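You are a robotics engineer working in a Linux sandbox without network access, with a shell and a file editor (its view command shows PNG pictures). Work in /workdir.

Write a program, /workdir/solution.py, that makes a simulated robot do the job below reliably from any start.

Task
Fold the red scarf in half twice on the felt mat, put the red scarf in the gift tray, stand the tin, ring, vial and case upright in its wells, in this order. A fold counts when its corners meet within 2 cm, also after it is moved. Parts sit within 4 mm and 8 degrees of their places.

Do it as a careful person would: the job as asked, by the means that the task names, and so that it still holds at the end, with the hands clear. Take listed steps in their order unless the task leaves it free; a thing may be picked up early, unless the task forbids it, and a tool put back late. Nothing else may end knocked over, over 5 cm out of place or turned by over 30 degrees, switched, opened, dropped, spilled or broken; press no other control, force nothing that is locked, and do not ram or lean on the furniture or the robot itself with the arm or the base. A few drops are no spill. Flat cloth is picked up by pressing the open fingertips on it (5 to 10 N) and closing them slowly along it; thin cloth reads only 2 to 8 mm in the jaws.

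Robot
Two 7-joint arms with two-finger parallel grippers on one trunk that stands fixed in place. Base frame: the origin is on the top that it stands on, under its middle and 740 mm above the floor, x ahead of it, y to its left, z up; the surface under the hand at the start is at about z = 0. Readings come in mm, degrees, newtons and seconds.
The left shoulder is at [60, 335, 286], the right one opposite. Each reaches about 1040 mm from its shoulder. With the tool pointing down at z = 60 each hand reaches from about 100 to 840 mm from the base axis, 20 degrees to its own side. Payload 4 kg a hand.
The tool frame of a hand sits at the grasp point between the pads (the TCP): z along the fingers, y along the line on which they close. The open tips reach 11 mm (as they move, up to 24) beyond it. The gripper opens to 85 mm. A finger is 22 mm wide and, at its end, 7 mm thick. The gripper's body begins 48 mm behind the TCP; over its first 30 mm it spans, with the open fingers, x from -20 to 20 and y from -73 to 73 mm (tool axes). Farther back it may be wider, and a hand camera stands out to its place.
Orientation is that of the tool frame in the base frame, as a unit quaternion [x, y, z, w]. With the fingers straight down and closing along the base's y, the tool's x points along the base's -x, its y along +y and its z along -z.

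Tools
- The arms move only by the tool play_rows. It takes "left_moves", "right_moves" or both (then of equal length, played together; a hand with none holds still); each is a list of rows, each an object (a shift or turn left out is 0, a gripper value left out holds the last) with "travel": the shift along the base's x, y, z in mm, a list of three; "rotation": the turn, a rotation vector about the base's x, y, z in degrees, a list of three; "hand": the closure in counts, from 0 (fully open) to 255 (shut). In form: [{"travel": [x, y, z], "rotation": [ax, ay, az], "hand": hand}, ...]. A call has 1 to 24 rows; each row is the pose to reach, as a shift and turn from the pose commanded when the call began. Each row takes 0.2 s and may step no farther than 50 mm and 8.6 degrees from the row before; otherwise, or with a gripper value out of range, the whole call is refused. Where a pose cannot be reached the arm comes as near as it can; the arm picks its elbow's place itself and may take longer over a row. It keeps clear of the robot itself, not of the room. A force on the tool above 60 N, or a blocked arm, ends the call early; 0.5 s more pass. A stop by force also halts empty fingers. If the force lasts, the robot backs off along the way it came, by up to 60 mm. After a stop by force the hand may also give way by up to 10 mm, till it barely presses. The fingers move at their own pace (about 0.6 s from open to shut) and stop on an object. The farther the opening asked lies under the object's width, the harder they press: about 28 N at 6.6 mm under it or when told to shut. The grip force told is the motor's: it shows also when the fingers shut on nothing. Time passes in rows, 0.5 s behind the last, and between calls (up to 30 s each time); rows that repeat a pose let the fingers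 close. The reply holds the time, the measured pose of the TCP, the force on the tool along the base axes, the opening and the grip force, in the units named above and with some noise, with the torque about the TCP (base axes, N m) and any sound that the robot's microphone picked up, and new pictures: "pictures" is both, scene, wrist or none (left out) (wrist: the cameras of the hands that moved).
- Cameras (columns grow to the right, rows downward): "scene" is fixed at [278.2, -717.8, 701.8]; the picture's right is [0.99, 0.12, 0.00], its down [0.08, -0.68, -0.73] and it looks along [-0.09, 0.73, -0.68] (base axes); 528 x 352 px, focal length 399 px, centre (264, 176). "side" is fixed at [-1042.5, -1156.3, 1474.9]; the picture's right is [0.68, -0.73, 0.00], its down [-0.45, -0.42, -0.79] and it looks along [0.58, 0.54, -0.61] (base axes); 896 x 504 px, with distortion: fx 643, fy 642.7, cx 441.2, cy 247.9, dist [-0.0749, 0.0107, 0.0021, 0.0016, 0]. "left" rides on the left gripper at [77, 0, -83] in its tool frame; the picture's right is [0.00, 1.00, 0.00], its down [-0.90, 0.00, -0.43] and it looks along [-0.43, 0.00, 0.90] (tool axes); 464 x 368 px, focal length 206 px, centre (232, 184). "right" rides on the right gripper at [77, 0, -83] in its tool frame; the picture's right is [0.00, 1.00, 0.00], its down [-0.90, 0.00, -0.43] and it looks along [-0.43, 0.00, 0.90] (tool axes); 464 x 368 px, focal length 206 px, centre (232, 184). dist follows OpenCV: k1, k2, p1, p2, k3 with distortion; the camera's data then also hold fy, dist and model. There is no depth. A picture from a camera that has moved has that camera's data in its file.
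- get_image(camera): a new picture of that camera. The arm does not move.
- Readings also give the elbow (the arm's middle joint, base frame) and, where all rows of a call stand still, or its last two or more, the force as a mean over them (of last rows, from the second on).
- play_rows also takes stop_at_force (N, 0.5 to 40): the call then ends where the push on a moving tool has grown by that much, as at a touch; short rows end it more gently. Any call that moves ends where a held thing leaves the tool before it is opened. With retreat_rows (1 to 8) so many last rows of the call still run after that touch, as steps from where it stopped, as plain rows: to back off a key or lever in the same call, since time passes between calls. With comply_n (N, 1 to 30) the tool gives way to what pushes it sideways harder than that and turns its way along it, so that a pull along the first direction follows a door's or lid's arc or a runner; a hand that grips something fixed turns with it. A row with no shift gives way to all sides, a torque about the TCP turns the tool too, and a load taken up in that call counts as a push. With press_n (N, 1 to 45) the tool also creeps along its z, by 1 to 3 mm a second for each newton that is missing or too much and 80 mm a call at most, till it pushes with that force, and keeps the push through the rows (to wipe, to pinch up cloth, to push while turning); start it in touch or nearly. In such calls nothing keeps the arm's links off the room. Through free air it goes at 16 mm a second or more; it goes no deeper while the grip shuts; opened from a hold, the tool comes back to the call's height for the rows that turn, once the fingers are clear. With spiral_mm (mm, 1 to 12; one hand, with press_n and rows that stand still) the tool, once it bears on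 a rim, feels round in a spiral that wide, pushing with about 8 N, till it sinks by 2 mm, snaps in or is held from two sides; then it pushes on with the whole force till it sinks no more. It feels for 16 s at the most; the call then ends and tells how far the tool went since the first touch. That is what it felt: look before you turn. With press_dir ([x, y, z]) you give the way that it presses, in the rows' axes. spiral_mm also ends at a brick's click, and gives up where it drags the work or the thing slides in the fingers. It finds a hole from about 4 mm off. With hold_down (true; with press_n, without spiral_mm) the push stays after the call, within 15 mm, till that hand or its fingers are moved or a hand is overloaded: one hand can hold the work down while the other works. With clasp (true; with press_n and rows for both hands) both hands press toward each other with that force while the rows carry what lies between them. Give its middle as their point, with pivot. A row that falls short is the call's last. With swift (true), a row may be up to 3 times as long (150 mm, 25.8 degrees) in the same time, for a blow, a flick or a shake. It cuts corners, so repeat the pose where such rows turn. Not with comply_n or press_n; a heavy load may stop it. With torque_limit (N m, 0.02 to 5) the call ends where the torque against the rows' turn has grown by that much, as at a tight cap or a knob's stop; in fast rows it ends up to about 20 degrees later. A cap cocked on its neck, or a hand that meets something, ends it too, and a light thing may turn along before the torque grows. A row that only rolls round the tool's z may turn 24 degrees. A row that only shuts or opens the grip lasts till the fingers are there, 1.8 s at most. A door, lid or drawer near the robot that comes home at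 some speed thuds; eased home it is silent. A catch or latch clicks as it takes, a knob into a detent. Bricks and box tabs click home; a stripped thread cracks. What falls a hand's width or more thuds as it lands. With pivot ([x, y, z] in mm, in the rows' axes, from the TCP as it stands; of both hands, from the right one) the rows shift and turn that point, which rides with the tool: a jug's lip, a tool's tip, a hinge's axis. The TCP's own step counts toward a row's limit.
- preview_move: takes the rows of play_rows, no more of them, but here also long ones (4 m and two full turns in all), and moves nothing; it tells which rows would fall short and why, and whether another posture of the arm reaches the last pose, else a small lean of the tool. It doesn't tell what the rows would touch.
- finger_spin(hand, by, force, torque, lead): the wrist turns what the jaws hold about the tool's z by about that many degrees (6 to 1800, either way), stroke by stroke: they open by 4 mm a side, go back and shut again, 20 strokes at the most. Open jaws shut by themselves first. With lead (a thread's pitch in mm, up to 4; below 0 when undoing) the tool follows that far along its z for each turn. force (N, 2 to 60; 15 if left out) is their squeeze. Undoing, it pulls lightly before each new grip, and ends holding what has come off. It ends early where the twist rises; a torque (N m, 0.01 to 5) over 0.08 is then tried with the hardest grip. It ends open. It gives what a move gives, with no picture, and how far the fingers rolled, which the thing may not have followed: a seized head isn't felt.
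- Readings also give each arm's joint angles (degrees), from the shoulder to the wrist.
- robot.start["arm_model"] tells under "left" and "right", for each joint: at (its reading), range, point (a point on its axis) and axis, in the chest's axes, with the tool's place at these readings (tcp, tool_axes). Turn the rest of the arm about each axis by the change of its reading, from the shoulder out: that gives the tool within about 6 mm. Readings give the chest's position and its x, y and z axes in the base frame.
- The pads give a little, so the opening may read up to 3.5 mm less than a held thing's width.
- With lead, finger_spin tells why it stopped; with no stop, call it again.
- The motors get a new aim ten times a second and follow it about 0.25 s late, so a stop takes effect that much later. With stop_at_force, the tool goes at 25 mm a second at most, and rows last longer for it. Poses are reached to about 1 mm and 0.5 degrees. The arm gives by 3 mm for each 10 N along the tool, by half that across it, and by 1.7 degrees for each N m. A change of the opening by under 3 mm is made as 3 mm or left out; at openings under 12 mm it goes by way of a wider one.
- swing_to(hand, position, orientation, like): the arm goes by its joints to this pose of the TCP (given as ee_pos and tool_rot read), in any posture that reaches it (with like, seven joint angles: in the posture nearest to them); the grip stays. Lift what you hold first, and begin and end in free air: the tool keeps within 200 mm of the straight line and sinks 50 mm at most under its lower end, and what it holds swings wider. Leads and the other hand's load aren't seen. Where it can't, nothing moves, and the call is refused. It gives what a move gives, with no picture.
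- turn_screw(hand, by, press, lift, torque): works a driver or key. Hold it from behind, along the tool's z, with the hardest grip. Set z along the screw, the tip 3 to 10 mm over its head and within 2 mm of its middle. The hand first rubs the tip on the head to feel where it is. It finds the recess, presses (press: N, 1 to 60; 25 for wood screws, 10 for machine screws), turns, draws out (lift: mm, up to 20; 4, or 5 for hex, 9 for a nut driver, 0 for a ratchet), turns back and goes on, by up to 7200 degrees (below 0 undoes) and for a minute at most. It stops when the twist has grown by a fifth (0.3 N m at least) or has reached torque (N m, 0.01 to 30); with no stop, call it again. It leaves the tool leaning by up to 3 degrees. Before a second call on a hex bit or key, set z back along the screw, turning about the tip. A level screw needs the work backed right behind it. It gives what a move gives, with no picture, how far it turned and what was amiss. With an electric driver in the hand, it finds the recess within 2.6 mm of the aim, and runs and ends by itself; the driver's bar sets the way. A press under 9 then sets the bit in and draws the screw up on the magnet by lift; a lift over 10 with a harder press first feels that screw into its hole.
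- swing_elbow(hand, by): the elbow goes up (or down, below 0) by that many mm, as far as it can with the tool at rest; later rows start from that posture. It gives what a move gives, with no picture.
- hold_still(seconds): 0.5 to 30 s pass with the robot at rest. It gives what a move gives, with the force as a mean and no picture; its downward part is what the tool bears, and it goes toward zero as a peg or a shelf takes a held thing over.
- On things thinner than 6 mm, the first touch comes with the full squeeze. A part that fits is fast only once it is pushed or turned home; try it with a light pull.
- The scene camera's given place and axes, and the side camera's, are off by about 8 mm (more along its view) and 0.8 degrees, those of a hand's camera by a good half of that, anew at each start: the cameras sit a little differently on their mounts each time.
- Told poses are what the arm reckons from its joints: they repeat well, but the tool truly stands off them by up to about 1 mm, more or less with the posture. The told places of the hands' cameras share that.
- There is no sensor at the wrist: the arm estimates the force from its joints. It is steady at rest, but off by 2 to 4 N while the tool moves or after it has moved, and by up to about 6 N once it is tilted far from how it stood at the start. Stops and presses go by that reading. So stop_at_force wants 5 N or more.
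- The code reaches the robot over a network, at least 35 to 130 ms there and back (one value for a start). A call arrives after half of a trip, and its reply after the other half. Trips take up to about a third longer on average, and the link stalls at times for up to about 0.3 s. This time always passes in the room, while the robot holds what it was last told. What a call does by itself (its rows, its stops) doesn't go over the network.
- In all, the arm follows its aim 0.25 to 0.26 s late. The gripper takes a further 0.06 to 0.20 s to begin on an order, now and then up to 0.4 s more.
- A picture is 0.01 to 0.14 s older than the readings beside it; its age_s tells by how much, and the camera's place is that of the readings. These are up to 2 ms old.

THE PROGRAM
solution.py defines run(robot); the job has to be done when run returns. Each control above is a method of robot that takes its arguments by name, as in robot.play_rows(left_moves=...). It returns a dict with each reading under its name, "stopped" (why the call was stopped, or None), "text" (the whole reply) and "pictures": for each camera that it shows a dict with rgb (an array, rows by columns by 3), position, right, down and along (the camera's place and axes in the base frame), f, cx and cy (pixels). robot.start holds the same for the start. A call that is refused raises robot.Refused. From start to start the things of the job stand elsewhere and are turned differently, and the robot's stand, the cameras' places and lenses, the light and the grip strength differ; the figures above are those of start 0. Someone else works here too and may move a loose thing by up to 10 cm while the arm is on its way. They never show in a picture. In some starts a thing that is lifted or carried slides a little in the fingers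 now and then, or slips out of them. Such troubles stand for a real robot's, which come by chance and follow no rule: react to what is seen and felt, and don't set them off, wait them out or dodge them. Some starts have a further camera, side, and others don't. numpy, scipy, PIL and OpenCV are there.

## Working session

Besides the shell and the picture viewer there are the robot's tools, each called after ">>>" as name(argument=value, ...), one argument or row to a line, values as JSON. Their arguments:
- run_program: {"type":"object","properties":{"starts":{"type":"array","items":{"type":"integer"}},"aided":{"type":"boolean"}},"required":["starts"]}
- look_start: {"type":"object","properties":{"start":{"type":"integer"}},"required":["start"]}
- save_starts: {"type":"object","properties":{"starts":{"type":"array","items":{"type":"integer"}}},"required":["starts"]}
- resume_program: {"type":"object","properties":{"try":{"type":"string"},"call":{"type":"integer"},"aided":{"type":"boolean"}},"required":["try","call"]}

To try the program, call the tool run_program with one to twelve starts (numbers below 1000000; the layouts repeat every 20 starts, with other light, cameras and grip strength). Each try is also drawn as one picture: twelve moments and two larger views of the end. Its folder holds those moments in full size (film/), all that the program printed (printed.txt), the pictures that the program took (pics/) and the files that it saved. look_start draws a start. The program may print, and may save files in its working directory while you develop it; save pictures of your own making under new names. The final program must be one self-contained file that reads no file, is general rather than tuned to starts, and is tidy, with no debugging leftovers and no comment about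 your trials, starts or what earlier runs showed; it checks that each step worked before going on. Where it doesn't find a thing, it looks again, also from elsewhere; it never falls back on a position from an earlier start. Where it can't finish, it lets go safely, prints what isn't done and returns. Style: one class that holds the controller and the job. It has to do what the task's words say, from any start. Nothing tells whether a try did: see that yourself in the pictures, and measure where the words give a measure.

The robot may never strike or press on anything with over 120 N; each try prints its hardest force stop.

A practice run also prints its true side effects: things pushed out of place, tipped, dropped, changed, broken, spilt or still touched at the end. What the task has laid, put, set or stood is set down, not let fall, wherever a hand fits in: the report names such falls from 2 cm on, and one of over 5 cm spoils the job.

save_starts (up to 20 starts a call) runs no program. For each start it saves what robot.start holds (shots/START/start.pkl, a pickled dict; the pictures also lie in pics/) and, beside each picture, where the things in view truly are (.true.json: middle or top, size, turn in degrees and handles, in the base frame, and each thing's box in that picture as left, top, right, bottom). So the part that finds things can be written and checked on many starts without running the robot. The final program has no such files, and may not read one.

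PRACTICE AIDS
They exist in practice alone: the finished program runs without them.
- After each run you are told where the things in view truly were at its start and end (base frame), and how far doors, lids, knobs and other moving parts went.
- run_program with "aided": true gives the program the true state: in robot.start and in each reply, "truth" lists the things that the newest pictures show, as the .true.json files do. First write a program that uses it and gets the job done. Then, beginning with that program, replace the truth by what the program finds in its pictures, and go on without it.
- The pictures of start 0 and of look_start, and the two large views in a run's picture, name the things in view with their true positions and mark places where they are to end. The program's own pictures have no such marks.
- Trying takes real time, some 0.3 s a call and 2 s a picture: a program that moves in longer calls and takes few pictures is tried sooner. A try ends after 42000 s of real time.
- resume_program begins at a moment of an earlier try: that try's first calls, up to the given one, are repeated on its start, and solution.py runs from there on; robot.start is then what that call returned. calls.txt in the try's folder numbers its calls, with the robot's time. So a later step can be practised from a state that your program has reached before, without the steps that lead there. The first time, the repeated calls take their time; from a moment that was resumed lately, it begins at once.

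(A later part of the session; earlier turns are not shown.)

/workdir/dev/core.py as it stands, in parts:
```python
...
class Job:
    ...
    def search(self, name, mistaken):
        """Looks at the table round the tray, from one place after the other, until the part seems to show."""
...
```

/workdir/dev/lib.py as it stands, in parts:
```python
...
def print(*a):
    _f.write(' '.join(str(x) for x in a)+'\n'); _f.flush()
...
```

>>> run_program(
  starts=[1020,349,329,258,259,369,322,323,324,326,327,328],
  aided=true,
)

```text
start 1020: the program ran to its end; ended at 218 s after 102 calls; force stops 0; side effects: none; picture: runs/221_start1020/film.png
truly, at the start (base frame, mm): red scarf middle [400.0, 353.0, 3.0], its own corners [[220.0, 533.0, 3.0], [220.0, 173.0, 3.0], [580.0, 173.0, 3.0], [580.0, 533.0, 3.0]], 100% lying open; felt mat top [460.0, 373.0, 3.0], turned 90.0 degrees; gift tray top [292.0, -37.0, 4.0], turned 90.0 degrees; hair pin tin middle [81.0, -224.0, 13.0], turned -163.0 degrees; wooden scarf ring middle [187.0, -309.0, 13.0], turned 4.0 degrees; glitter vial middle [101.0, -143.0, 21.0], turned -26.0 degrees; brooch case middle [392.0, -306.0, 15.0], turned -133.0 degrees; small wicker basket middle [504.0, -78.0, 20.0], turned -91.0 degrees; gift tray middle [292.0, -77.0, 15.0], turned -90.0 degrees; bare hair stick middle [232.0, -446.0, 22.0], turned -90.0 degrees; bare hair stick middle [232.0, -484.0, 22.0], turned -90.0 degrees
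truly, at the end (base frame, mm): red scarf middle [290.0, -33.0, 9.0], its own corners [[369.0, -120.0, 10.0], [370.0, -107.0, 5.0], [363.0, -124.0, 4.0], [366.0, -114.0, 9.0]], 21% lying open; felt mat top [460.0, 373.0, 3.0], turned 90.0 degrees; gift tray top [292.0, -37.0, 4.0], turned 90.0 degrees; hair pin tin middle [81.0, -224.0, 13.0], turned -163.0 degrees; wooden scarf ring middle [187.0, -309.0, 13.0], turned 4.0 degrees; glitter vial middle [101.0, -143.0, 21.0], turned -26.0 degrees; brooch case middle [392.0, -306.0, 15.0], turned -133.0 degrees; gift tray middle [292.0, -77.0, 15.0], turned -90.0 degrees; small wicker basket middle [504.0, -78.0, 20.0], turned -91.0 degrees; bare hair stick middle [232.0, -446.0, 22.0], turned -90.0 degrees; bare hair stick middle [232.0, -484.0, 22.0], turned -90.0 degrees; folded teal t-shirt middle [345.0, 768.0, 31.0], turned -89.0 degrees; stick rest middle [210.0, -485.0, 11.0], turned -90.0 degrees; folded teal t-shirt middle [355.0, 772.0, 10.0], turned -91.0 degrees; bare hair stick middle [232.0, -522.0, 22.0], turned -90.0 degrees

start 349: the program ran to its end; ended at 243 s after 121 calls; force stops 0; side effects: none; picture: runs/221_start349/film.png
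truly, at the start (base frame, mm): red scarf middle [350.0, -97.0, 3.0], its own corners [[170.0, 83.0, 3.0], [170.0, -277.0, 3.0], [530.0, -277.0, 3.0], [530.0, 83.0, 3.0]], 100% lying open; felt mat top [410.0, -77.0, 3.0], turned 90.0 degrees; gift tray top [242.0, -488.0, 4.0], turned 90.0 degrees; hair pin tin middle [11.0, -748.0, 13.0], turned 102.0 degrees; wooden scarf ring middle [230.0, -786.0, 13.0], turned 176.0 degrees; glitter vial middle [86.0, -677.0, 21.0], turned -39.0 degrees; brooch case middle [464.0, -746.0, 15.0], turned -91.0 degrees; bare hair stick middle [182.0, -897.0, 22.0], turned -90.0 degrees; bare hair stick middle [182.0, -935.0, 22.0], turned -90.0 degrees; stick rest middle [160.0, -935.0, 11.0], turned -90.0 degrees; bare hair stick middle [182.0, -973.0, 22.0], turned -90.0 degrees; spacer bead middle [110.0, -1080.0, 8.0], turned -90.0 degrees; pearl bead middle [160.0, -1080.0, 11.0], turned -90.0 degrees; gift tray middle [242.0, -528.0, 15.0], turned -90.0 degrees; pearl bead middle [210.0, -1080.0, 11.0], turned -90.0 degrees
truly, at the end (base frame, mm): red scarf middle [238.0, -480.0, 9.0], its own corners [[322.0, -559.0, 12.0], [329.0, -551.0, 4.0], [322.0, -563.0, 5.0], [313.0, -564.0, 12.0]], 20% lying open; felt mat top [410.0, -77.0, 3.0], turned 90.0 degrees; gift tray top [242.0, -488.0, 4.0], turned 90.0 degrees; hair pin tin middle [11.0, -748.0, 13.0], turned 102.0 degrees; wooden scarf ring middle [230.0, -786.0, 13.0], turned 176.0 degrees; glitter vial middle [86.0, -677.0, 21.0], turned -39.0 degrees; brooch case middle [464.0, -746.0, 15.0], turned -91.0 degrees; gift tray middle [242.0, -528.0, 15.0], turned -90.0 degrees; small wicker basket middle [462.0, -536.0, 20.0], turned -96.0 degrees; folded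 teal t-shirt middle [295.0, 318.0, 31.0], turned -89.0 degrees; folded teal t-shirt middle [305.0, 322.0, 10.0], turned -91.0 degrees; bare hair stick middle [182.0, -897.0, 22.0], turned -90.0 degrees; bare hair stick middle [182.0, -935.0, 22.0], turned -90.0 degrees; stick rest middle [160.0, -935.0, 11.0], turned -90.0 degrees; teal t-shirt middle [598.0, 402.0, 40.0], its own corners (two of the hem, then the upper outer ends) [[519.0, 397.0, 9.0], [591.0, 406.0, 9.0], [647.0, 303.0, 9.0], [543.0, 479.0, 9.0]], the middle of its top edge [682.0, 379.0, 13.0], 20% lying open; wicker basket middle [595.0, 392.0, 45.0], turned -90.0 degrees

start 329: the program ran to its end; ended at 228 s after 105 calls; force stops 0; side effects: none; picture: runs/221_start329/film.png
truly, at the start (base frame, mm): red scarf middle [350.0, -97.0, 3.0], its own corners [[170.0, 83.0, 3.0], [170.0, -277.0, 3.0], [530.0, -277.0, 3.0], [530.0, 83.0, 3.0]], 100% lying open; felt mat top [410.0, -77.0, 3.0], turned 90.0 degrees; gift tray top [242.0, -487.0, 4.0], turned 90.0 degrees; hair pin tin middle [11.0, -748.0, 13.0], turned 102.0 degrees; wooden scarf ring middle [230.0, -786.0, 13.0], turned 177.0 degrees; glitter vial middle [86.0, -677.0, 21.0], turned -39.0 degrees; brooch case middle [464.0, -746.0, 15.0], turned -91.0 degrees; small wicker basket middle [462.0, -536.0, 20.0], turned -96.0 degrees; gift tray middle [242.0, -527.0, 15.0], turned -90.0 degrees; folded teal t-shirt middle [295.0, 318.0, 31.0], turned -89.0 degrees; folded teal t-shirt middle [305.0, 322.0, 10.0], turned -91.0 degrees
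truly, at the end (base frame, mm): red scarf middle [250.0, -482.0, 8.0], its own corners [[331.0, -567.0, 5.0], [312.0, -571.0, 5.0], [311.0, -579.0, 5.0], [329.0, -565.0, 4.0]], 22% lying open; felt mat top [410.0, -77.0, 3.0], turned 90.0 degrees; gift tray top [242.0, -487.0, 4.0], turned 90.0 degrees; hair pin tin middle [11.0, -748.0, 13.0], turned 102.0 degrees; wooden scarf ring middle [230.0, -786.0, 13.0], turned 177.0 degrees; glitter vial middle [86.0, -677.0, 21.0], turned -39.0 degrees; brooch case middle [464.0, -746.0, 15.0], turned -91.0 degrees; gift tray middle [242.0, -527.0, 15.0], turned -90.0 degrees; small wicker basket middle [462.0, -536.0, 20.0], turned -96.0 degrees; folded teal t-shirt middle [295.0, 318.0, 31.0], turned -89.0 degrees; folded teal t-shirt middle [305.0, 322.0, 10.0], turned -91.0 degrees; bare hair stick middle [182.0, -896.0, 22.0], turned -90.0 degrees; bare hair stick middle [182.0, -934.0, 22.0], turned -90.0 degrees; stick rest middle [160.0, -935.0, 11.0], turned -90.0 degrees; teal t-shirt middle [598.0, 402.0, 40.0], its own corners (two of the hem, then the upper outer ends) [[519.0, 397.0, 9.0], [591.0, 406.0, 9.0], [647.0, 304.0, 9.0], [543.0, 479.0, 9.0]], the middle of its top edge [682.0, 380.0, 13.0], 20% lying open; wicker basket middle [595.0, 393.0, 45.0], turned -90.0 degrees

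start 258: the program ran to its end; ended at 223 s after 106 calls; force stops 0; side effects: none; picture: runs/221_start258/film.png
truly, at the start (base frame, mm): red scarf middle [350.0, 353.0, 3.0], its own corners [[170.0, 533.0, 3.0], [170.0, 173.0, 3.0], [530.0, 173.0, 3.0], [530.0, 533.0, 3.0]], 100% lying open; felt mat top [410.0, 373.0, 3.0], turned 90.0 degrees; gift tray top [242.0, -37.0, 4.0], turned 90.0 degrees; hair pin tin middle [373.0, -303.0, 13.0], turned -97.0 degrees; wooden scarf ring middle [189.0, -349.0, 13.0], turned 143.0 degrees; glitter vial middle [449.0, -348.0, 21.0], turned 24.0 degrees; brooch case middle [179.0, -275.0, 15.0], turned -66.0 degrees; small wicker basket middle [482.0, -85.0, 20.0], turned -90.0 degrees; hair stick pattern card middle [569.0, -645.0, 133.0], turned -90.0 degrees
truly, at the end (base frame, mm): red scarf middle [237.0, -32.0, 8.0], its own corners [[315.0, -117.0, 17.0], [320.0, -111.0, 4.0], [315.0, -120.0, 4.0], [314.0, -116.0, 15.0]], 21% lying open; felt mat top [410.0, 373.0, 3.0], turned 90.0 degrees; gift tray top [242.0, -37.0, 4.0], turned 90.0 degrees; hair pin tin middle [373.0, -303.0, 13.0], turned -97.0 degrees; wooden scarf ring middle [189.0, -349.0, 13.0], turned 143.0 degrees; glitter vial middle [449.0, -348.0, 21.0], turned 24.0 degrees; brooch case middle [179.0, -275.0, 15.0], turned -66.0 degrees; gift tray middle [242.0, -77.0, 15.0], turned -90.0 degrees; small wicker basket middle [482.0, -85.0, 20.0], turned -90.0 degrees; bare hair stick middle [182.0, -446.0, 22.0], turned -90.0 degrees; bare hair stick middle [182.0, -484.0, 22.0], turned -90.0 degrees; folded teal t-shirt middle [295.0, 768.0, 31.0], turned -89.0 degrees; stick rest middle [160.0, -485.0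, 11.0], turned -90.0 degrees; folded teal t-shirt middle [305.0, 772.0, 10.0], turned -91.0 degrees; bare hair stick middle [182.0, -522.0, 22.0], turned -90.0 degrees

start 259: the program ran to its end; ended at 221 s after 105 calls; force stops 0; side effects: none; picture: runs/221_start259/film.png
truly, at the start (base frame, mm): red scarf middle [350.0, 3.0, 3.0], its own corners [[170.0, 183.0, 3.0], [170.0, -177.0, 3.0], [530.0, -177.0, 3.0], [530.0, 183.0, 3.0]], 100% lying open; felt mat top [410.0, 23.0, 3.0], turned 90.0 degrees; gift tray top [242.0, -387.0, 4.0], turned 90.0 degrees; hair pin tin middle [191.0, -636.0, 13.0], turned 131.0 degrees; wooden scarf ring middle [418.0, -670.0, 13.0], turned 155.0 degrees; glitter vial middle [38.0, -625.0, 21.0], turned -22.0 degrees; brooch case middle [319.0, -651.0, 15.0], turned -34.0 degrees; small wicker basket middle [489.0, -452.0, 20.0], turned -83.0 degrees; gift tray middle [242.0, -427.0, 15.0], turned -90.0 degrees; bare hair stick middle [182.0, -796.0, 22.0], turned -90.0 degrees; bare hair stick middle [182.0, -834.0, 22.0], turned -90.0 degrees
truly, at the end (base frame, mm): red scarf middle [223.0, -387.0, 8.0], its own corners [[308.0, -466.0, 6.0], [305.0, -465.0, 4.0], [297.0, -475.0, 5.0], [299.0, -471.0, 5.0]], 21% lying open; felt mat top [410.0, 23.0, 3.0], turned 90.0 degrees; gift tray top [242.0, -387.0, 4.0], turned 90.0 degrees; hair pin tin middle [191.0, -636.0, 13.0], turned 131.0 degrees; wooden scarf ring middle [418.0, -670.0, 13.0], turned 155.0 degrees; glitter vial middle [38.0, -625.0, 21.0], turned -22.0 degrees; brooch case middle [319.0, -651.0, 15.0], turned -34.0 degrees; gift tray middle [242.0, -427.0, 15.0], turned -90.0 degrees; small wicker basket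 middle [489.0, -452.0, 20.0], turned -83.0 degrees; folded teal t-shirt middle [295.0, 418.0, 31.0], turned -89.0 degrees; bare hair stick middle [182.0, -796.0, 22.0], turned -90.0 degrees; folded teal t-shirt middle [305.0, 422.0, 10.0], turned -91.0 degrees; bare hair stick middle [182.0, -834.0, 22.0], turned -90.0 degrees; stick rest middle [160.0, -835.0, 11.0], turned -90.0 degrees; bare hair stick middle [182.0, -872.0, 22.0], turned -90.0 degrees; teal t-shirt middle [598.0, 502.0, 40.0], its own corners (two of the hem, then the upper outer ends) [[519.0, 497.0, 9.0], [591.0, 506.0, 9.0], [647.0, 404.0, 9.0], [543.0, 579.0, 9.0]], the middle of its top edge [682.0, 480.0, 13.0], 20% lying open

start 369: the program ran to its end; ended at 219 s after 106 calls; force stops 0; side effects: none; picture: runs/221_start369/film.png
truly, at the start (base frame, mm): red scarf middle [350.0, -97.0, 3.0], its own corners [[170.0, 83.0, 3.0], [170.0, -277.0, 3.0], [530.0, -277.0, 3.0], [530.0, 83.0, 3.0]], 100% lying open; felt mat top [410.0, -77.0, 3.0], turned 90.0 degrees; gift tray top [242.0, -488.0, 4.0], turned 90.0 degrees; hair pin tin middle [11.0, -748.0, 13.0], turned 102.0 degrees; wooden scarf ring middle [230.0, -786.0, 13.0], turned 176.0 degrees; glitter vial middle [86.0, -677.0, 21.0], turned -39.0 degrees; brooch case middle [464.0, -746.0, 15.0], turned -91.0 degrees; small wicker basket middle [462.0, -536.0, 20.0], turned -96.0 degrees; gift tray middle [242.0, -528.0, 15.0], turned -90.0 degrees; folded teal t-shirt middle [295.0, 318.0, 31.0], turned -89.0 degrees; folded teal t-shirt middle [305.0, 322.0, 10.0], turned -91.0 degrees
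truly, at the end (base frame, mm): red scarf middle [244.0, -479.0, 8.0], its own corners [[336.0, -552.0, 5.0], [324.0, -556.0, 4.0], [326.0, -561.0, 5.0], [332.0, -554.0, 5.0]], 21% lying open; felt mat top [410.0, -77.0, 3.0], turned 90.0 degrees; gift tray top [242.0, -488.0, 4.0], turned 90.0 degrees; hair pin tin middle [11.0, -748.0, 13.0], turned 102.0 degrees; wooden scarf ring middle [230.0, -786.0, 13.0], turned 176.0 degrees; glitter vial middle [86.0, -677.0, 21.0], turned -39.0 degrees; brooch case middle [464.0, -746.0, 15.0], turned -91.0 degrees; gift tray middle [242.0, -528.0, 15.0], turned -90.0 degrees; small wicker basket middle [462.0, -536.0, 20.0], turned -96.0 degrees; folded teal t-shirt middle [295.0, 318.0, 31.0], turned -89.0 degrees; folded teal t-shirt middle [305.0, 322.0, 10.0], turned -91.0 degrees; bare hair stick middle [182.0, -897.0, 22.0], turned -90.0 degrees; bare hair stick middle [182.0, -935.0, 22.0], turned -90.0 degrees; teal t-shirt middle [598.0, 402.0, 40.0], its own corners (two of the hem, then the upper outer ends) [[519.0, 397.0, 9.0], [591.0, 406.0, 9.0], [647.0, 303.0, 9.0], [543.0, 479.0, 9.0]], the middle of its top edge [682.0, 379.0, 13.0], 20% lying open; stick rest middle [160.0, -935.0, 11.0], turned -90.0 degrees; wicker basket middle [595.0, 392.0, 45.0], turned -90.0 degrees

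start 322: the program ran to its end; ended at 216 s after 105 calls; force stops 0; side effects: none; picture: runs/221_start322/film.png
truly, at the start (base frame, mm): red scarf middle [400.0, 153.0, 3.0], its own corners [[220.0, 333.0, 3.0], [220.0, -27.0, 3.0], [580.0, -27.0, 3.0], [580.0, 333.0, 3.0]], 100% lying open; felt mat top [460.0, 173.0, 3.0], turned 90.0 degrees; gift tray top [292.0, -238.0, 4.0], turned 90.0 degrees; hair pin tin middle [545.0, -533.0, 13.0], turned -57.0 degrees; wooden scarf ring middle [162.0, -542.0, 13.0], turned -142.0 degrees; glitter vial middle [369.0, -502.0, 21.0], turned 82.0 degrees; brooch case middle [301.0, -531.0, 15.0], turned -171.0 degrees; bare hair stick middle [232.0, -647.0, 22.0], turned -90.0 degrees; bare hair stick middle [232.0, -685.0, 22.0], turned -90.0 degrees; small wicker basket middle [531.0, -291.0, 20.0], turned -88.0 degrees; bare hair stick middle [232.0, -723.0, 22.0], turned -90.0 degrees; stick rest middle [210.0, -685.0, 11.0], turned -90.0 degrees; gift tray middle [292.0, -278.0, 15.0], turned -90.0 degrees; hair stick pattern card middle [619.0, -845.0, 133.0], turned -90.0 degrees; pearl bead middle [260.0, -830.0, 11.0], turned -90.0 degrees
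truly, at the end (base frame, mm): red scarf middle [289.0, -231.0, 9.0], its own corners [[371.0, -318.0, 6.0], [372.0, -309.0, 4.0], [368.0, -318.0, 5.0], [369.0, -306.0, 6.0]], 21% lying open; felt mat top [460.0, 173.0, 3.0], turned 90.0 degrees; gift tray top [292.0, -238.0, 4.0], turned 90.0 degrees; hair pin tin middle [545.0, -533.0, 13.0], turned -57.0 degrees; wooden scarf ring middle [162.0, -542.0, 13.0], turned -142.0 degrees; glitter vial middle [369.0, -502.0, 21.0], turned 82.0 degrees; brooch case middle [301.0, -531.0, 15.0], turned -171.0 degrees; gift tray middle [292.0, -278.0, 15.0], turned -90.0 degrees; small wicker basket middle [531.0, -291.0, 20.0], turned -88.0 degrees; bare hair stick middle [232.0, -647.0, 22.0], turned -90.0 degrees; folded teal t-shirt middle [345.0, 568.0, 31.0], turned -89.0 degrees; bare hair stick middle [232.0, -685.0, 22.0], turned -90.0 degrees; stick rest middle [210.0, -685.0, 11.0], turned -90.0 degrees; folded teal t-shirt middle [355.0, 572.0, 10.0], turned -91.0 degrees; bare hair stick middle [232.0, -723.0, 22.0], turned -90.0 degrees

start 323: the program ran to its end; ended at 223 s after 105 calls; force stops 0; side effects: none; picture: runs/221_start323/film.png
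truly, at the start (base frame, mm): red scarf middle [400.0, 353.0, 3.0], its own corners [[220.0, 533.0, 3.0], [220.0, 173.0, 3.0], [580.0, 173.0, 3.0], [580.0, 533.0, 3.0]], 100% lying open; felt mat top [460.0, 373.0, 3.0], turned 90.0 degrees; gift tray top [292.0, -37.0, 4.0], turned 90.0 degrees; hair pin tin middle [21.0, -241.0, 13.0], turned 1.0 degrees; wooden scarf ring middle [322.0, -288.0, 13.0], turned 91.0 degrees; glitter vial middle [374.0, -270.0, 21.0], turned -58.0 degrees; brooch case middle [108.0, -138.0, 15.0], turned 102.0 degrees; small wicker basket middle [523.0, -125.0, 20.0], turned -90.0 degrees; gift tray middle [292.0, -77.0, 15.0], turned -90.0 degrees
truly, at the end (base frame, mm): red scarf middle [293.0, -31.0, 8.0], its own corners [[382.0, -113.0, 6.0], [366.0, -117.0, 4.0], [368.0, -120.0, 5.0], [374.0, -112.0, 5.0]], 21% lying open; felt mat top [460.0, 373.0, 3.0], turned 90.0 degrees; gift tray top [292.0, -37.0, 4.0], turned 90.0 degrees; hair pin tin middle [21.0, -241.0, 13.0], turned 1.0 degrees; wooden scarf ring middle [322.0, -288.0, 13.0], turned 91.0 degrees; glitter vial middle [374.0, -270.0, 21.0], turned -58.0 degrees; brooch case middle [108.0, -138.0, 15.0], turned 102.0 degrees; gift tray middle [292.0, -77.0, 15.0], turned -90.0 degrees; small wicker basket middle [523.0, -125.0, 20.0], turned -90.0 degrees; bare hair stick middle [232.0, -446.0, 22.0], turned -90.0 degrees; folded teal t-shirt middle [345.0, 768.0, 31.0], turned -89.0 degrees; bare hair stick middle [232.0, -484.0, 22.0], turned -90.0 degrees; stick rest middle [210.0, -485.0, 11.0], turned -90.0 degrees; folded teal t-shirt middle [355.0, 772.0, 10.0], turned -91.0 degrees

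start 324: the program ran to its end; ended at 216 s after 105 calls; force stops 0; side effects: none; picture: runs/221_start324/film.png
truly, at the start (base frame, mm): red scarf middle [400.0, 53.0, 3.0], its own corners [[220.0, 233.0, 3.0], [220.0, -127.0, 3.0], [580.0, -127.0, 3.0], [580.0, 233.0, 3.0]], 100% lying open; felt mat top [460.0, 73.0, 3.0], turned 90.0 degrees; gift tray top [292.0, -338.0, 4.0], turned 90.0 degrees; hair pin tin middle [565.0, -610.0, 13.0], turned 148.0 degrees; wooden scarf ring middle [143.0, -638.0, 13.0], turned 179.0 degrees; glitter vial middle [202.0, -559.0, 21.0], turned -104.0 degrees; brooch case middle [487.0, -625.0, 15.0], turned 161.0 degrees; bare hair stick middle [232.0, -785.0, 22.0], turned -90.0 degrees; bare hair stick middle [232.0, -747.0, 22.0], turned -90.0 degrees; bare hair stick middle [232.0, -823.0, 22.0], turned -90.0 degrees; stick rest middle [210.0, -785.0, 11.0], turned -90.0 degrees; pearl bead middle [210.0, -930.0, 11.0], turned -90.0 degrees; pearl bead middle [260.0, -930.0, 11.0], turned -90.0 degrees; spacer bead middle [160.0, -930.0, 8.0], turned -90.0 degrees; bead tray middle [210.0, -1030.0, 5.0], turned -90.0 degrees
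truly, at the end (base frame, mm): red scarf middle [291.0, -336.0, 9.0], its own corners [[377.0, -417.0, 5.0], [368.0, -417.0, 4.0], [369.0, -424.0, 5.0], [375.0, -417.0, 5.0]], 21% lying open; felt mat top [460.0, 73.0, 3.0], turned 90.0 degrees; gift tray top [292.0, -338.0, 4.0], turned 90.0 degrees; hair pin tin middle [565.0, -610.0, 13.0], turned 148.0 degrees; wooden scarf ring middle [143.0, -638.0, 13.0], turned 179.0 degrees; glitter vial middle [202.0, -559.0, 21.0], turned -104.0 degrees; brooch case middle [487.0, -625.0, 15.0], turned 161.0 degrees; gift tray middle [292.0, -378.0, 15.0], turned -90.0 degrees; small wicker basket middle [498.0, -391.0, 20.0], turned -91.0 degrees; folded teal t-shirt middle [345.0, 468.0, 31.0], turned -89.0 degrees; bare hair stick middle [232.0, -747.0, 22.0], turned -90.0 degrees; folded teal t-shirt middle [355.0, 472.0, 10.0], turned -91.0 degrees; bare hair stick middle [232.0, -785.0, 22.0], turned -90.0 degrees; stick rest middle [210.0, -785.0, 11.0], turned -90.0 degrees; bare hair stick middle [232.0, -823.0, 22.0], turned -90.0 degrees

start 326: the program ran to its end; ended at 217 s after 105 calls; force stops 0; side effects: none; picture: runs/221_start326/film.png
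truly, at the start (base frame, mm): red scarf middle [400.0, -47.0, 3.0], its own corners [[220.0, 133.0, 3.0], [220.0, -227.0, 3.0], [580.0, -227.0, 3.0], [580.0, 133.0, 3.0]], 100% lying open; felt mat top [460.0, -27.0, 3.0], turned 90.0 degrees; gift tray top [292.0, -437.0, 4.0], turned 90.0 degrees; hair pin tin middle [270.0, -767.0, 13.0], turned 86.0 degrees; wooden scarf ring middle [413.0, -722.0, 13.0], turned 141.0 degrees; glitter vial middle [91.0, -730.0, 21.0], turned -140.0 degrees; brooch case middle [123.0, -661.0, 15.0], turned 90.0 degrees; bare hair stick middle [232.0, -846.0, 22.0], turned -90.0 degrees; bare hair stick middle [232.0, -884.0, 22.0], turned -90.0 degrees; stick rest middle [210.0, -885.0, 11.0], turned -90.0 degrees; bare hair stick middle [232.0, -922.0, 22.0], turned -90.0 degrees; gift tray middle [292.0, -477.0, 15.0], turned -90.0 degrees
truly, at the end (base frame, mm): red scarf middle [285.0, -429.0, 8.0], its own corners [[366.0, -511.0, 11.0], [371.0, -506.0, 5.0], [371.0, -512.0, 5.0], [366.0, -510.0, 11.0]], 20% lying open; felt mat top [460.0, -27.0, 3.0], turned 90.0 degrees; gift tray top [292.0, -437.0, 4.0], turned 90.0 degrees; hair pin tin middle [270.0, -767.0, 13.0], turned 86.0 degrees; wooden scarf ring middle [413.0, -722.0, 13.0], turned 141.0 degrees; glitter vial middle [91.0, -730.0, 21.0], turned -140.0 degrees; brooch case middle [123.0, -661.0, 15.0], turned 90.0 degrees; gift tray middle [292.0, -477.0, 15.0], turned -90.0 degrees; small wicker basket middle [496.0, -487.0, 20.0], turned -90.0 degrees; folded teal t-shirt middle [345.0, 368.0, 31.0], turned -89.0 degrees; folded teal t-shirt middle [355.0, 372.0, 10.0], turned -91.0 degrees; bare hair stick middle [232.0, -846.0, 22.0], turned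 -90.0 degrees; bare hair stick middle [232.0, -884.0, 22.0], turned -90.0 degrees; stick rest middle [210.0, -885.0, 11.0], turned -90.0 degrees; bare hair stick middle [232.0, -922.0, 22.0], turned -90.0 degrees

start 327: the program ran to its end; ended at 218 s after 102 calls; force stops 0; side effects: none; picture: runs/221_start327/film.png
truly, at the start (base frame, mm): red scarf middle [400.0, 353.0, 3.0], its own corners [[220.0, 533.0, 3.0], [220.0, 173.0, 3.0], [580.0, 173.0, 3.0], [580.0, 533.0, 3.0]], 100% lying open; felt mat top [460.0, 373.0, 3.0], turned 90.0 degrees; gift tray top [292.0, -37.0, 4.0], turned 90.0 degrees; hair pin tin middle [210.0, -329.0, 13.0], turned -32.0 degrees; wooden scarf ring middle [321.0, -326.0, 13.0], turned -25.0 degrees; glitter vial middle [134.0, -225.0, 21.0], turned 160.0 degrees; brooch case middle [548.0, -322.0, 15.0], turned -35.0 degrees; small wicker basket middle [529.0, -102.0, 20.0], turned -93.0 degrees; gift tray middle [292.0, -77.0, 15.0], turned -90.0 degrees; bare hair stick middle [232.0, -446.0, 22.0], turned -90.0 degrees; bare hair stick middle [232.0, -484.0, 22.0], turned -90.0 degrees; stick rest middle [210.0, -485.0, 11.0], turned -90.0 degrees; bare hair stick middle [232.0, -522.0, 22.0], turned -90.0 degrees; hair stick pattern card middle [619.0, -645.0, 133.0], turned -90.0 degrees
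truly, at the end (base frame, mm): red scarf middle [296.0, -36.0, 8.0], its own corners [[381.0, -127.0, 5.0], [367.0, -121.0, 4.0], [365.0, -127.0, 4.0], [372.0, -128.0, 5.0]], 22% lying open; felt mat top [460.0, 373.0, 3.0], turned 90.0 degrees; gift tray top [292.0, -37.0, 4.0], turned 90.0 degrees; hair pin tin middle [210.0, -329.0, 13.0], turned -32.0 degrees; wooden scarf ring middle [321.0, -326.0, 13.0], turned -25.0 degrees; glitter vial middle [134.0, -225.0, 21.0], turned 160.0 degrees; brooch case middle [548.0, -322.0, 15.0], turned -35.0 degrees; gift tray middle [292.0, -77.0, 15.0], turned -90.0 degrees; small wicker basket middle [529.0, -102.0, 20.0], turned -93.0 degrees; bare hair stick middle [232.0, -446.0, 22.0], turned -90.0 degrees; bare hair stick middle [232.0, -484.0, 22.0], turned -90.0 degrees; folded teal t-shirt middle [345.0, 768.0, 31.0], turned -89.0 degrees; stick rest middle [210.0, -485.0, 11.0], turned -90.0 degrees; folded teal t-shirt middle [355.0, 772.0, 10.0], turned -91.0 degrees; bare hair stick middle [232.0, -522.0, 22.0], turned -90.0 degrees

start 328: the program ran to its end; ended at 221 s after 108 calls; force stops 0; side effects: none; picture: runs/221_start328/film.png
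truly, at the start (base frame, mm): red scarf middle [400.0, 353.0, 3.0], its own corners [[220.0, 533.0, 3.0], [220.0, 173.0, 3.0], [580.0, 173.0, 3.0], [580.0, 533.0, 3.0]], 100% lying open; felt mat top [460.0, 373.0, 3.0], turned 90.0 degrees; gift tray top [292.0, -37.0, 4.0], turned 90.0 degrees; hair pin tin middle [267.0, -333.0, 13.0], turned -120.0 degrees; wooden scarf ring middle [85.0, -215.0, 13.0], turned -64.0 degrees; glitter vial middle [419.0, -371.0, 21.0], turned 118.0 degrees; brooch case middle [506.0, -316.0, 15.0], turned 105.0 degrees; small wicker basket middle [502.0, -87.0, 20.0], turned -92.0 degrees; hair stick pattern card middle [619.0, -645.0, 133.0], turned -90.0 degrees; gift tray middle [292.0, -77.0, 15.0], turned -90.0 degrees; bare hair stick middle [232.0, -446.0, 22.0], turned -90.0 degrees; bare hair stick middle [232.0, -484.0, 22.0], turned -90.0 degrees; stick rest middle [210.0, -485.0, 11.0], turned -90.0 degrees; bare hair stick middle [232.0, -522.0, 22.0], turned -90.0 degrees
truly, at the end (base frame, mm): red scarf middle [289.0, -33.0, 8.0], its own corners [[370.0, -118.0, 10.0], [373.0, -112.0, 4.0], [373.0, -117.0, 5.0], [361.0, -121.0, 9.0]], 21% lying open; felt mat top [460.0, 373.0, 3.0], turned 90.0 degrees; gift tray top [292.0, -37.0, 4.0], turned 90.0 degrees; hair pin tin middle [267.0, -333.0, 13.0], turned -120.0 degrees; wooden scarf ring middle [85.0, -215.0, 13.0], turned -64.0 degrees; glitter vial middle [419.0, -371.0, 21.0], turned 118.0 degrees; brooch case middle [506.0, -316.0, 15.0], turned 105.0 degrees; gift tray middle [292.0, -77.0, 15.0], turned -90.0 degrees; small wicker basket middle [502.0, -87.0, 20.0], turned -92.0 degrees; bare hair stick middle [232.0, -484.0, 22.0], turned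 -90.0 degrees; folded teal t-shirt middle [345.0, 768.0, 31.0], turned -89.0 degrees; stick rest middle [210.0, -485.0, 11.0], turned -90.0 degrees; folded teal t-shirt middle [355.0, 772.0, 10.0], turned -91.0 degrees; bare hair stick middle [232.0, -522.0, 22.0], turned -90.0 degrees
```

```bash
cd /workdir; for d in runs/221_start*; do s=${d##*start}; echo "$s F$(( s%2*4+5 )) in$(( s/2%2 )) $(grep -E '^R (var|ridge)' $d/log.txt | awk '{printf "%s ", ($2=="var")? int($3) : substr($3,1,1) $4}')"; grep -E '^R (ahead|flip|lifted|laid|d[+-])' $d/log.txt | sed -E 's/^R //; s/ top.*//; s/max //; s/ \[[0-9-]+,[0-9]+\] / /; s/ [0-9.]+ w[0-9.,]+//' | awk '{printf "   %s\n",$0}' | grep -v -E "^   (ahead|lifted)" ; done
```

```text
1020 F5 in0 19 l8.8 r5.6 
   flip [[4,0],[-1,2],[-3,-4],[-1,2]] z [8,3,3,7] 9
   laid g18,18 [[4,4],[7,17],[0,0],[2,10]] z [12,5,4,12] 18
   d+10 g16,19 [[16,15],[17,27],[10,10],[13,20]] z [11,5,4,10] 18
   d-10 g16,19 [[7,5],[8,18],[1,0],[4,10]] z [9,5,4,8] 19
   d-10 g17,19 [[-3,-6],[-2,7],[-10,-10],[-6,0]] z [9,5,4,8] 19
   d+10 g16,19 [[7,4],[8,17],[1,0],[4,10]] z [10,5,4,9] 18
258 F5 in1 17 l6.7 r6.2 
   flip [[2,2],[-2,0],[-2,-5],[2,3]] z [4,3,3,4] 9
   laid g21,17 [[0,3],[6,9],[0,0],[-1,5]] z [19,4,4,17] 17
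   d-10 g20,17 [[-9,-6],[-4,-1],[-10,-9],[-11,-5]] z [16,4,4,15] 14
   d+10 g20,17 [[0,3],[6,9],[0,0],[-1,5]] z [18,4,4,17] 16
   d+10 g20,16 [[9,13],[15,19],[9,10],[8,14]] z [18,4,4,17] 16
   d-10 g20,16 [[0,3],[5,9],[0,0],[-1,4]] z [17,4,4,15] 15
259 F9 in1 30 l5.7 r5.4 
   flip [[5,1],[-2,0],[-2,-2],[-2,0]] z [4,3,4,4] 8
   laid g16,23 [[12,9],[9,11],[0,0],[2,4]] z [11,4,5,5] 16
   d-10 g15,23 [[0,-3],[-3,0],[-12,-11],[-10,-7]] z [9,4,5,5] 15
   d+10 g15,22 [[4,7],[1,9],[-7,-1],[-5,3]] z [6,4,5,5] 14
   d+10 g16,21 [[8,18],[5,19],[-2,9],[-1,13]] z [6,4,5,5] 13
   d-10 g16,21 [[-1,7],[-4,8],[-12,-2],[-10,2]] z [6,4,5,5] 14
322 F5 in1 29 l6.0 r5.3 
   flip [[4,-2],[-2,0],[-4,-6],[4,9]] z [10,3,3,11] 19
   laid g18,18 [[5,9],[4,9],[0,0],[1,19]] z [6,4,4,9] 20
   d-10 g17,14 [[-7,-9],[-5,-1],[-10,-9],[-8,2]] z [6,4,5,6] 11
   d+10 g16,14 [[4,2],[4,9],[0,1],[1,12]] z [7,4,5,6] 11
   d+10 g16,14 [[13,12],[13,19],[9,11],[10,22]] z [7,4,5,6] 11
   d-10 g17,15 [[2,0],[3,9],[-1,0],[0,12]] z [6,4,5,6] 12
323 F9 in1 31 l5.4 r5.2 
   flip [[7,2],[-9,-3],[-4,-5],[7,6]] z [4,3,4,3] 18
   laid g17,19 [[13,8],[-2,3],[0,0],[6,9]] z [5,4,5,5] 16
   d-10 g16,19 [[4,-2],[-11,-6],[-10,-9],[-3,-2]] z [5,4,5,5] 16
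   d+10 g16,19 [[14,8],[-2,3],[0,0],[7,8]] z [5,4,5,5] 17
   d+10 g17,19 [[24,17],[7,13],[9,9],[16,17]] z [5,4,5,5] 17
   d-10 g17,19 [[14,6],[-2,2],[0,-1],[6,7]] z [6,4,5,5] 17
324 F5 in0 19 l4.4 r6.6 
   flip [[7,3],[-8,-3],[-1,-3],[2,3]] z [5,3,4,4] 16
   laid g16,20 [[7,6],[-1,7],[0,0],[5,6]] z [7,4,5,5] 9
   d+10 g15,20 [[18,17],[9,16],[10,10],[16,16]] z [8,4,5,5] 11
   d-10 g16,20 [[8,6],[0,7],[0,0],[7,7]] z [6,4,5,5] 10
   d-10 g15,20 [[-2,-4],[-10,-3],[-10,-10],[-3,-4]] z [6,4,5,5] 10
   d+10 g16,20 [[9,6],[0,6],[1,-1],[7,6]] z [5,4,5,5] 11
326 F5 in1 35 l5.2 r5.8 
   flip [[4,3],[-1,-1],[0,-2],[-4,1]] z [4,3,4,5] 8
   laid g21,15 [[-5,1],[0,6],[0,0],[-5,2]] z [11,5,5,11] 9
   d+10 g21,16 [[5,11],[10,15],[10,9],[6,11]] z [11,5,5,11] 9
   d-10 g22,15 [[-5,0],[0,5],[0,-1],[-5,1]] z [11,5,5,11] 9
   d-10 g21,16 [[-15,-10],[-10,-4],[-10,-10],[-15,-9]] z [11,5,5,11] 10
   d+10 g21,16 [[-5,1],[0,6],[0,0],[-5,2]] z [11,5,5,11] 9
327 F9 in1 16 l6.5 r4.7 
   flip [[7,-2],[-7,1],[-6,0],[5,2]] z [4,3,4,3] 14
   laid g16,17 [[14,2],[1,6],[0,0],[5,0]] z [5,4,4,5] 14
   d+10 g16,17 [[24,10],[10,15],[8,9],[15,9]] z [5,4,4,5] 16
   d-10 g16,16 [[14,-1],[1,4],[-1,-2],[5,-2]] z [5,4,4,5] 15
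   d-10 g15,16 [[5,-10],[-9,-5],[-11,-10],[-4,-11]] z [5,4,4,5] 16
   d+10 g15,16 [[15,-1],[1,5],[-1,-1],[6,-2]] z [5,4,4,5] 16
328 F5 in0 24 l6.6 r4.2 
   flip [[4,0],[0,2],[3,0],[-6,-2]] z [5,3,4,5] 10
   laid g18,16 [[-3,-1],[0,5],[0,0],[-12,-3]] z [12,4,4,11] 16
   d-10 g19,17 [[-13,-11],[-10,-5],[-10,-10],[-22,-14]] z [12,4,4,11] 17
   d+10 g19,16 [[-3,-2],[0,4],[0,-1],[-13,-4]] z [12,4,5,11] 17
   d+10 g19,15 [[6,8],[10,14],[10,9],[-3,6]] z [12,4,5,11] 17
   d-10 g19,15 [[-3,-2],[0,4],[0,-1],[-12,-5]] z [10,4,5,9] 16
329 F9 in0 17 l5.6 r2.8 
   flip [[11,2],[-14,-3],[-7,-4],[10,4]] z [4,3,4,3] 26
   laid g15,17 [[25,12],[1,7],[0,0],[24,13]] z [5,4,5,4] 28
   d-10 g15,22 [[16,0],[-7,-3],[-9,-10],[15,3]] z [5,4,5,4] 27
   d+10 g15,20 [[27,10],[3,6],[2,-1],[26,12]] z [5,4,5,4] 27
   d+10 g16,21 [[37,20],[13,15],[13,8],[36,22]] z [5,4,5,4] 27
   d-10 g14,24 [[26,10],[7,6],[6,-2],[24,12]] z [5,5,5,4] 23
349 F9 in0 33 l6.8 r2.1 r4.3 
   flip [[4,2],[3,2],[1,-4],[-7,0]] z [8,3,3,10] 12
   laid g27,15 [[-1,3],[7,12],[0,0],[-11,-1]] z [16,4,5,15] 25
   d+10 g25,15 [[9,12],[16,21],[9,8],[-2,8]] z [18,4,5,15] 25
   d-10 g24,16 [[0,3],[7,11],[-1,-1],[-10,-2]] z [14,4,5,13] 23
   d-10 g23,17 [[-9,-8],[-3,1],[-10,-12],[-19,-13]] z [11,4,5,12] 23
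   d+10 g23,17 [[0,1],[7,9],[0,-3],[-9,-4]] z [12,4,5,12] 22
369 F9 in0 28 l6.3 r7.3 
   flip [[6,3],[-7,-3],[-4,-4],[4,3]] z [4,3,4,4] 14
   laid g18,18 [[11,8],[-1,4],[0,0],[6,6]] z [9,5,5,6] 14
   d-10 g17,18 [[2,-2],[-10,-6],[-9,-11],[-2,-4]] z [5,4,5,5] 14
   d+10 g18,18 [[12,7],[1,3],[2,-2],[8,5]] z [5,4,5,5] 13
   d+10 g18,17 [[22,16],[10,12],[12,7],[18,13]] z [5,4,5,5] 13
   d-10 g17,18 [[11,6],[-1,2],[1,-3],[7,4]] z [5,4,5,5] 13
```

```bash
cd /workdir; grep -E '^R (seen|ahead|flip|lay1)' runs/221_start329/log.txt runs/221_start327/log.txt runs/221_start258/log.txt runs/221_start349/log.txt | sed -E 's/runs.221_start//; s/.log.txt//; s/ top.*//'; cat > /tmp/sc.py <<'E'
import sys,glob,re,json,numpy as np
import matplotlib; matplotlib.use('Agg'); import matplotlib.pyplot as P
E
python3 -c "import matplotlib" 2>&1 | tail -1; cat > stand2.py <<'E'
import sys,glob,re,json,numpy as np
R=[]
for r in sys.argv[1:]:
  for f in sorted(glob.glob(f'runs/{r}_start*/log.txt')):
    st=int(re.findall(r'start(\d+)',f)[0]); D={}; ah=[]
    for l in open(f):
        if l.startswith('R var'): s=float(l.split()[2])
        m=re.search(r'^R (flip|laid|tray|ahead|hung).*?(\[\[.*?\]\]) z (\S+) max (\d+)',l)
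        if m:
            C=np.array(json.loads(m.group(2))); C=np.c_[C-C[2],json.loads(m.group(3))]; D.setdefault(m.group(1),(C,int(m.group(4))))
            if m.group(1)=='ahead': ah.append(l.split()[2])
    L=D.get('laid',D.get('tray'))
    if L and 'flip' in D:
        F=D['flip'][0]; C=L[0]; h=D.get('hung',(np.zeros((4,3),int),))[0]
        R.append((C[0,0]+C[3,0],f'{r}_{st} s{s:.0f} a{",".join(ah)} flip {F[0].tolist()}{F[3].tolist()} hung z{h[:,2].tolist()} laid {C[0].tolist()}{C[3].tolist()} C1{C[1].tolist()} ={L[1]}'.replace(', ',',')))
for r in sorted(R): print(r[1])
E
python3 stand2.py 217 218 220 221
```

```text
329:R lay1 [158,148,160,162] d [-4,-1] [-12,-1]
329:R seen [161.2,176.1] [159.1,-181.5] shift [7.9,-12.3]
329:R ahead 1 [[7,0],[-11,-1],[-4,-2],[8,4]] z [5,3,4,4] max 20
329:R flip [-23,123] [[11,2],[-14,-3],[-7,-4],[10,4]] z [4,3,4,3] max 26
327:R lay1 [162,161,163,162] d [0,0] [-2,1]
327:R seen [161.0,178.7] [161.0,-180.1] shift [9.7,-10.8]
327:R ahead -2 [[3,-5],[-5,2],[-4,1],[7,3]] z [5,3,4,4] max 12
327:R flip [-17,123] [[7,-2],[-7,1],[-6,0],[5,2]] z [4,3,4,3] max 14
258:R lay1 [159,158,156,158] d [1,0] [2,2]
258:R seen [156.8,176.6] [157.2,-184.0] shift [9.9,-15.8]
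258:R ahead 10 [[7,6],[-6,-5],[-8,-10],[7,8]] z [13,3,3,12] max 25
258:R ahead 2 [[3,2],[-1,0],[-3,-5],[2,4]] z [13,3,3,12] max 14
258:R flip [-22,131] [[2,2],[-2,0],[-2,-5],[2,3]] z [4,3,3,4] max 9
349:R lay1 [163,146,147,164] d [-1,2] [-1,3]
349:R seen [162.9,174.5] [146.8,-187.5] shift [-3.3,-7.1]
349:R ahead 12 [[10,9],[-4,-5],[-6,-9],[0,6]] z [11,3,4,14] max 25
349:R ahead 3 [[4,4],[2,0],[0,-4],[-6,1]] z [11,3,3,12] max 12
349:R ahead 0 [[3,2],[4,1],[1,-3],[-7,0]] z [10,3,3,11] max 14
349:R flip [-8,134] [[4,2],[3,2],[1,-4],[-7,0]] z [8,3,3,10] max 12
ModuleNotFoundError: No module named 'matplotlib'
217_290 s20 a flip [-8,-14,4][-22,-20,3] hung z[0,0,0,0] laid [-14,-15,10][-23,-16,7] C1[10,12,5] =43
217_296 s26 a flip [-4,-6,5][-15,-14,4] hung z[0,0,0,0] laid [-10,-14,23][-16,-16,20] C1[-6,6,4] =28
220_329 s17 a6,2 flip [-3,0,17][-7,0,12] hung z[93,67,69,89] laid [-11,-8,16][-15,-4,12] C1[2,4,4] =21
218_306 s34 a9,1 flip [6,11,6][-28,48,12] hung z[0,0,0,0] laid [2,4,4][-25,24,18] C1[-2,4,4] =36
217_295 s28 a flip [-7,-9,5][-10,-8,4] hung z[0,0,0,0] laid [-8,-8,9][-10,-6,8] C1[2,6,5] =18
217_302 s36 a flip [-7,0,5][-13,0,5] hung z[0,0,0,0] laid [-5,-1,5][-10,-1,5] C1[2,6,4] =14
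221_328 s24 a9,3,0 flip [1,0,5][-9,-2,5] hung z[59,52,52,66] laid [-3,-1,12][-12,-3,11] C1[0,5,4] =16
217_292 s31 a flip [0,-2,4][-3,-3,4] hung z[0,0,0,0] laid [-7,-4,5][-7,-2,5] C1[-3,6,4] =10
217_309 s33 a flip [0,2,4][-4,2,4] hung z[0,0,0,0] laid [-6,-1,5][-6,1,5] C1[1,8,4] =11
221_349 s33 a12,3,0 flip [3,6,8][-8,4,10] hung z[58,44,51,66] laid [-1,3,16][-11,-1,15] C1[7,12,4] =25
218_297 s30 a16,-1 flip [2,-8,4][-9,-10,4] hung z[0,0,0,0] laid [-3,-6,11][-7,-5,6] C1[1,6,4] =14
221_326 s36 a9,2 flip [4,5,4][-4,3,5] hung z[66,51,54,65] laid [-5,1,11][-5,2,11] C1[0,6,5] =9
217_293 s22 a flip [4,3,8][-3,0,7] hung z[0,0,0,0] laid [-4,4,11][-4,2,11] C1[0,10,9] =9
217_294 s20 a flip [2,5,6][-1,6,6] hung z[0,0,0,0] laid [-2,2,10][-3,4,9] C1[4,10,5] =12
218_290 s18 a15,1 flip [2,7,13][4,9,7] hung z[0,0,0,0] laid [-3,4,14][-2,6,7] C1[-3,3,4] =10
218_301 s24 a15,-0 flip [8,8,10][-9,6,13] hung z[0,0,0,0] laid [10,14,14][-15,8,15] C1[10,9,4] =27
220_1023 s17 a8,1 flip [6,7,5][-1,9,4] hung z[75,63,74,79] laid [2,6,6][-6,6,5] C1[8,12,5] =15
217_297 s29 a flip [0,-12,4][2,-8,4] hung z[0,0,0,0] laid [0,-11,7][-1,-3,5] C1[12,15,4] =29
221_258 s18 a10,2 flip [4,7,4][4,8,4] hung z[66,53,57,65] laid [0,3,19][-1,5,17] C1[6,9,4] =17
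218_315 s35 a10,0 flip [0,-10,4][0,-4,4] hung z[0,0,0,0] laid [2,-10,12][-2,-7,12] C1[6,14,8] =25
220_1020 s19 a9,2 flip [4,7,17][4,8,9] hung z[89,65,80,85] laid [-1,4,19][1,8,12] C1[16,13,4] =24
220_1026 s34 a5,1 flip [6,-1,4][2,1,4] hung z[68,56,62,72] laid [2,0,6][-2,2,5] C1[5,9,4] =10
218_307 s20 a12,1 flip [7,7,5][1,3,4] hung z[0,0,0,0] laid [1,6,7][2,4,6] C1[-2,12,4] =12
220_1031 s34 a8,1 flip [7,5,7][-2,1,8] hung z[67,60,63,72] laid [5,6,12][-2,5,11] C1[5,8,4] =10
217_299 s26 a flip [1,-4,14][-1,-2,10] hung z[0,0,0,0] laid [3,-2,20][1,2,14] C1[1,4,6] =15
218_300 s14 a6,-1 flip [5,4,4][2,7,4] hung z[0,0,0,0] laid [3,2,5][2,7,5] C1[2,6,4] =7
221_1020 s19 a2 flip [7,4,8][2,6,7] hung z[64,51,61,65] laid [4,4,12][2,10,12] C1[7,17,5] =18
221_322 s30 a3,1 flip [8,4,10][8,15,11] hung z[54,47,52,55] laid [5,9,6][1,19,9] C1[4,9,4] =20
220_339 s27 a1 flip [9,4,4][6,7,4] hung z[62,53,62,63] laid [6,5,5][2,6,5] C1[9,10,4] =13
218_303 s17 a10,1 flip [7,2,5][4,13,8] hung z[0,0,0,0] laid [7,4,7][3,9,8] C1[3,7,4] =10
220_1028 s25 a3,1 flip [9,4,4][10,8,3] hung z[63,60,64,64] laid [9,9,5][2,7,5] C1[5,9,4] =13
217_291 s28 a flip [3,1,5][0,3,4] hung z[0,0,0,0] laid [10,5,5][2,5,5] C1[-4,2,4] =13
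218_296 s26 a7,0 flip [9,5,3][1,2,4] hung z[0,0,0,0] laid [9,6,16][3,4,15] C1[-1,6,4] =16
220_335 s21 a2 flip [8,5,4][4,5,4] hung z[65,61,65,66] laid [10,7,5][2,5,5] C1[4,8,4] =11
221_324 s19 a8,1 flip [8,6,5][3,6,4] hung z[56,53,52,52] laid [7,6,7][5,6,5] C1[-1,7,4] =9
221_259 s31 a7,2 flip [7,3,4][0,2,4] hung z[58,52,59,60] laid [12,9,11][2,4,5] C1[9,11,4] =16
221_369 s29 a5,2 flip [10,7,4][8,7,4] hung z[45,50,50,46] laid [11,8,9][6,6,6] C1[-1,4,5] =14
220_1029 s24 a-0 flip [9,3,8][9,6,8] hung z[63,61,68,64] laid [12,4,15][6,4,12] C1[6,8,5] =15
218_282 s20 a4,-0 flip [5,-1,4][0,-1,4] hung z[0,0,0,0] laid [12,5,5][7,5,5] C1[10,10,4] =14
221_323 s32 a3,0 flip [11,7,4][11,11,3] hung z[51,57,57,56] laid [13,8,5][6,9,5] C1[-2,3,4] =16
221_327 s17 a-2 flip [13,-2,4][11,2,3] hung z[50,55,58,56] laid [14,2,5][5,0,5] C1[1,6,4] =14
218_298 s32 a14,-0 flip [13,9,4][7,6,4] hung z[0,0,0,0] laid [13,9,4][7,6,4] C1[-5,4,3] =19
218_272 s18 a1 flip [12,2,4][8,2,4] hung z[0,0,0,0] laid [13,2,4][9,4,4] C1[3,8,4] =13
220_332 s18 a-1 flip [12,-4,4][10,0,4] hung z[66,64,70,70] laid [15,1,4][7,3,5] C1[6,7,4] =15
220_338 s29 a2 flip [13,8,4][13,13,3] hung z[63,70,63,54] laid [10,9,11][13,13,10] C1[-3,10,4] =19
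217_298 s32 a flip [12,10,4][14,11,3] hung z[0,0,0,0] laid [16,11,5][16,12,4] C1[0,6,4] =20
221_329 s17 a1 flip [18,6,4][17,8,3] hung z[47,65,64,44] laid [25,12,5][24,13,4] C1[1,7,4] =28
```

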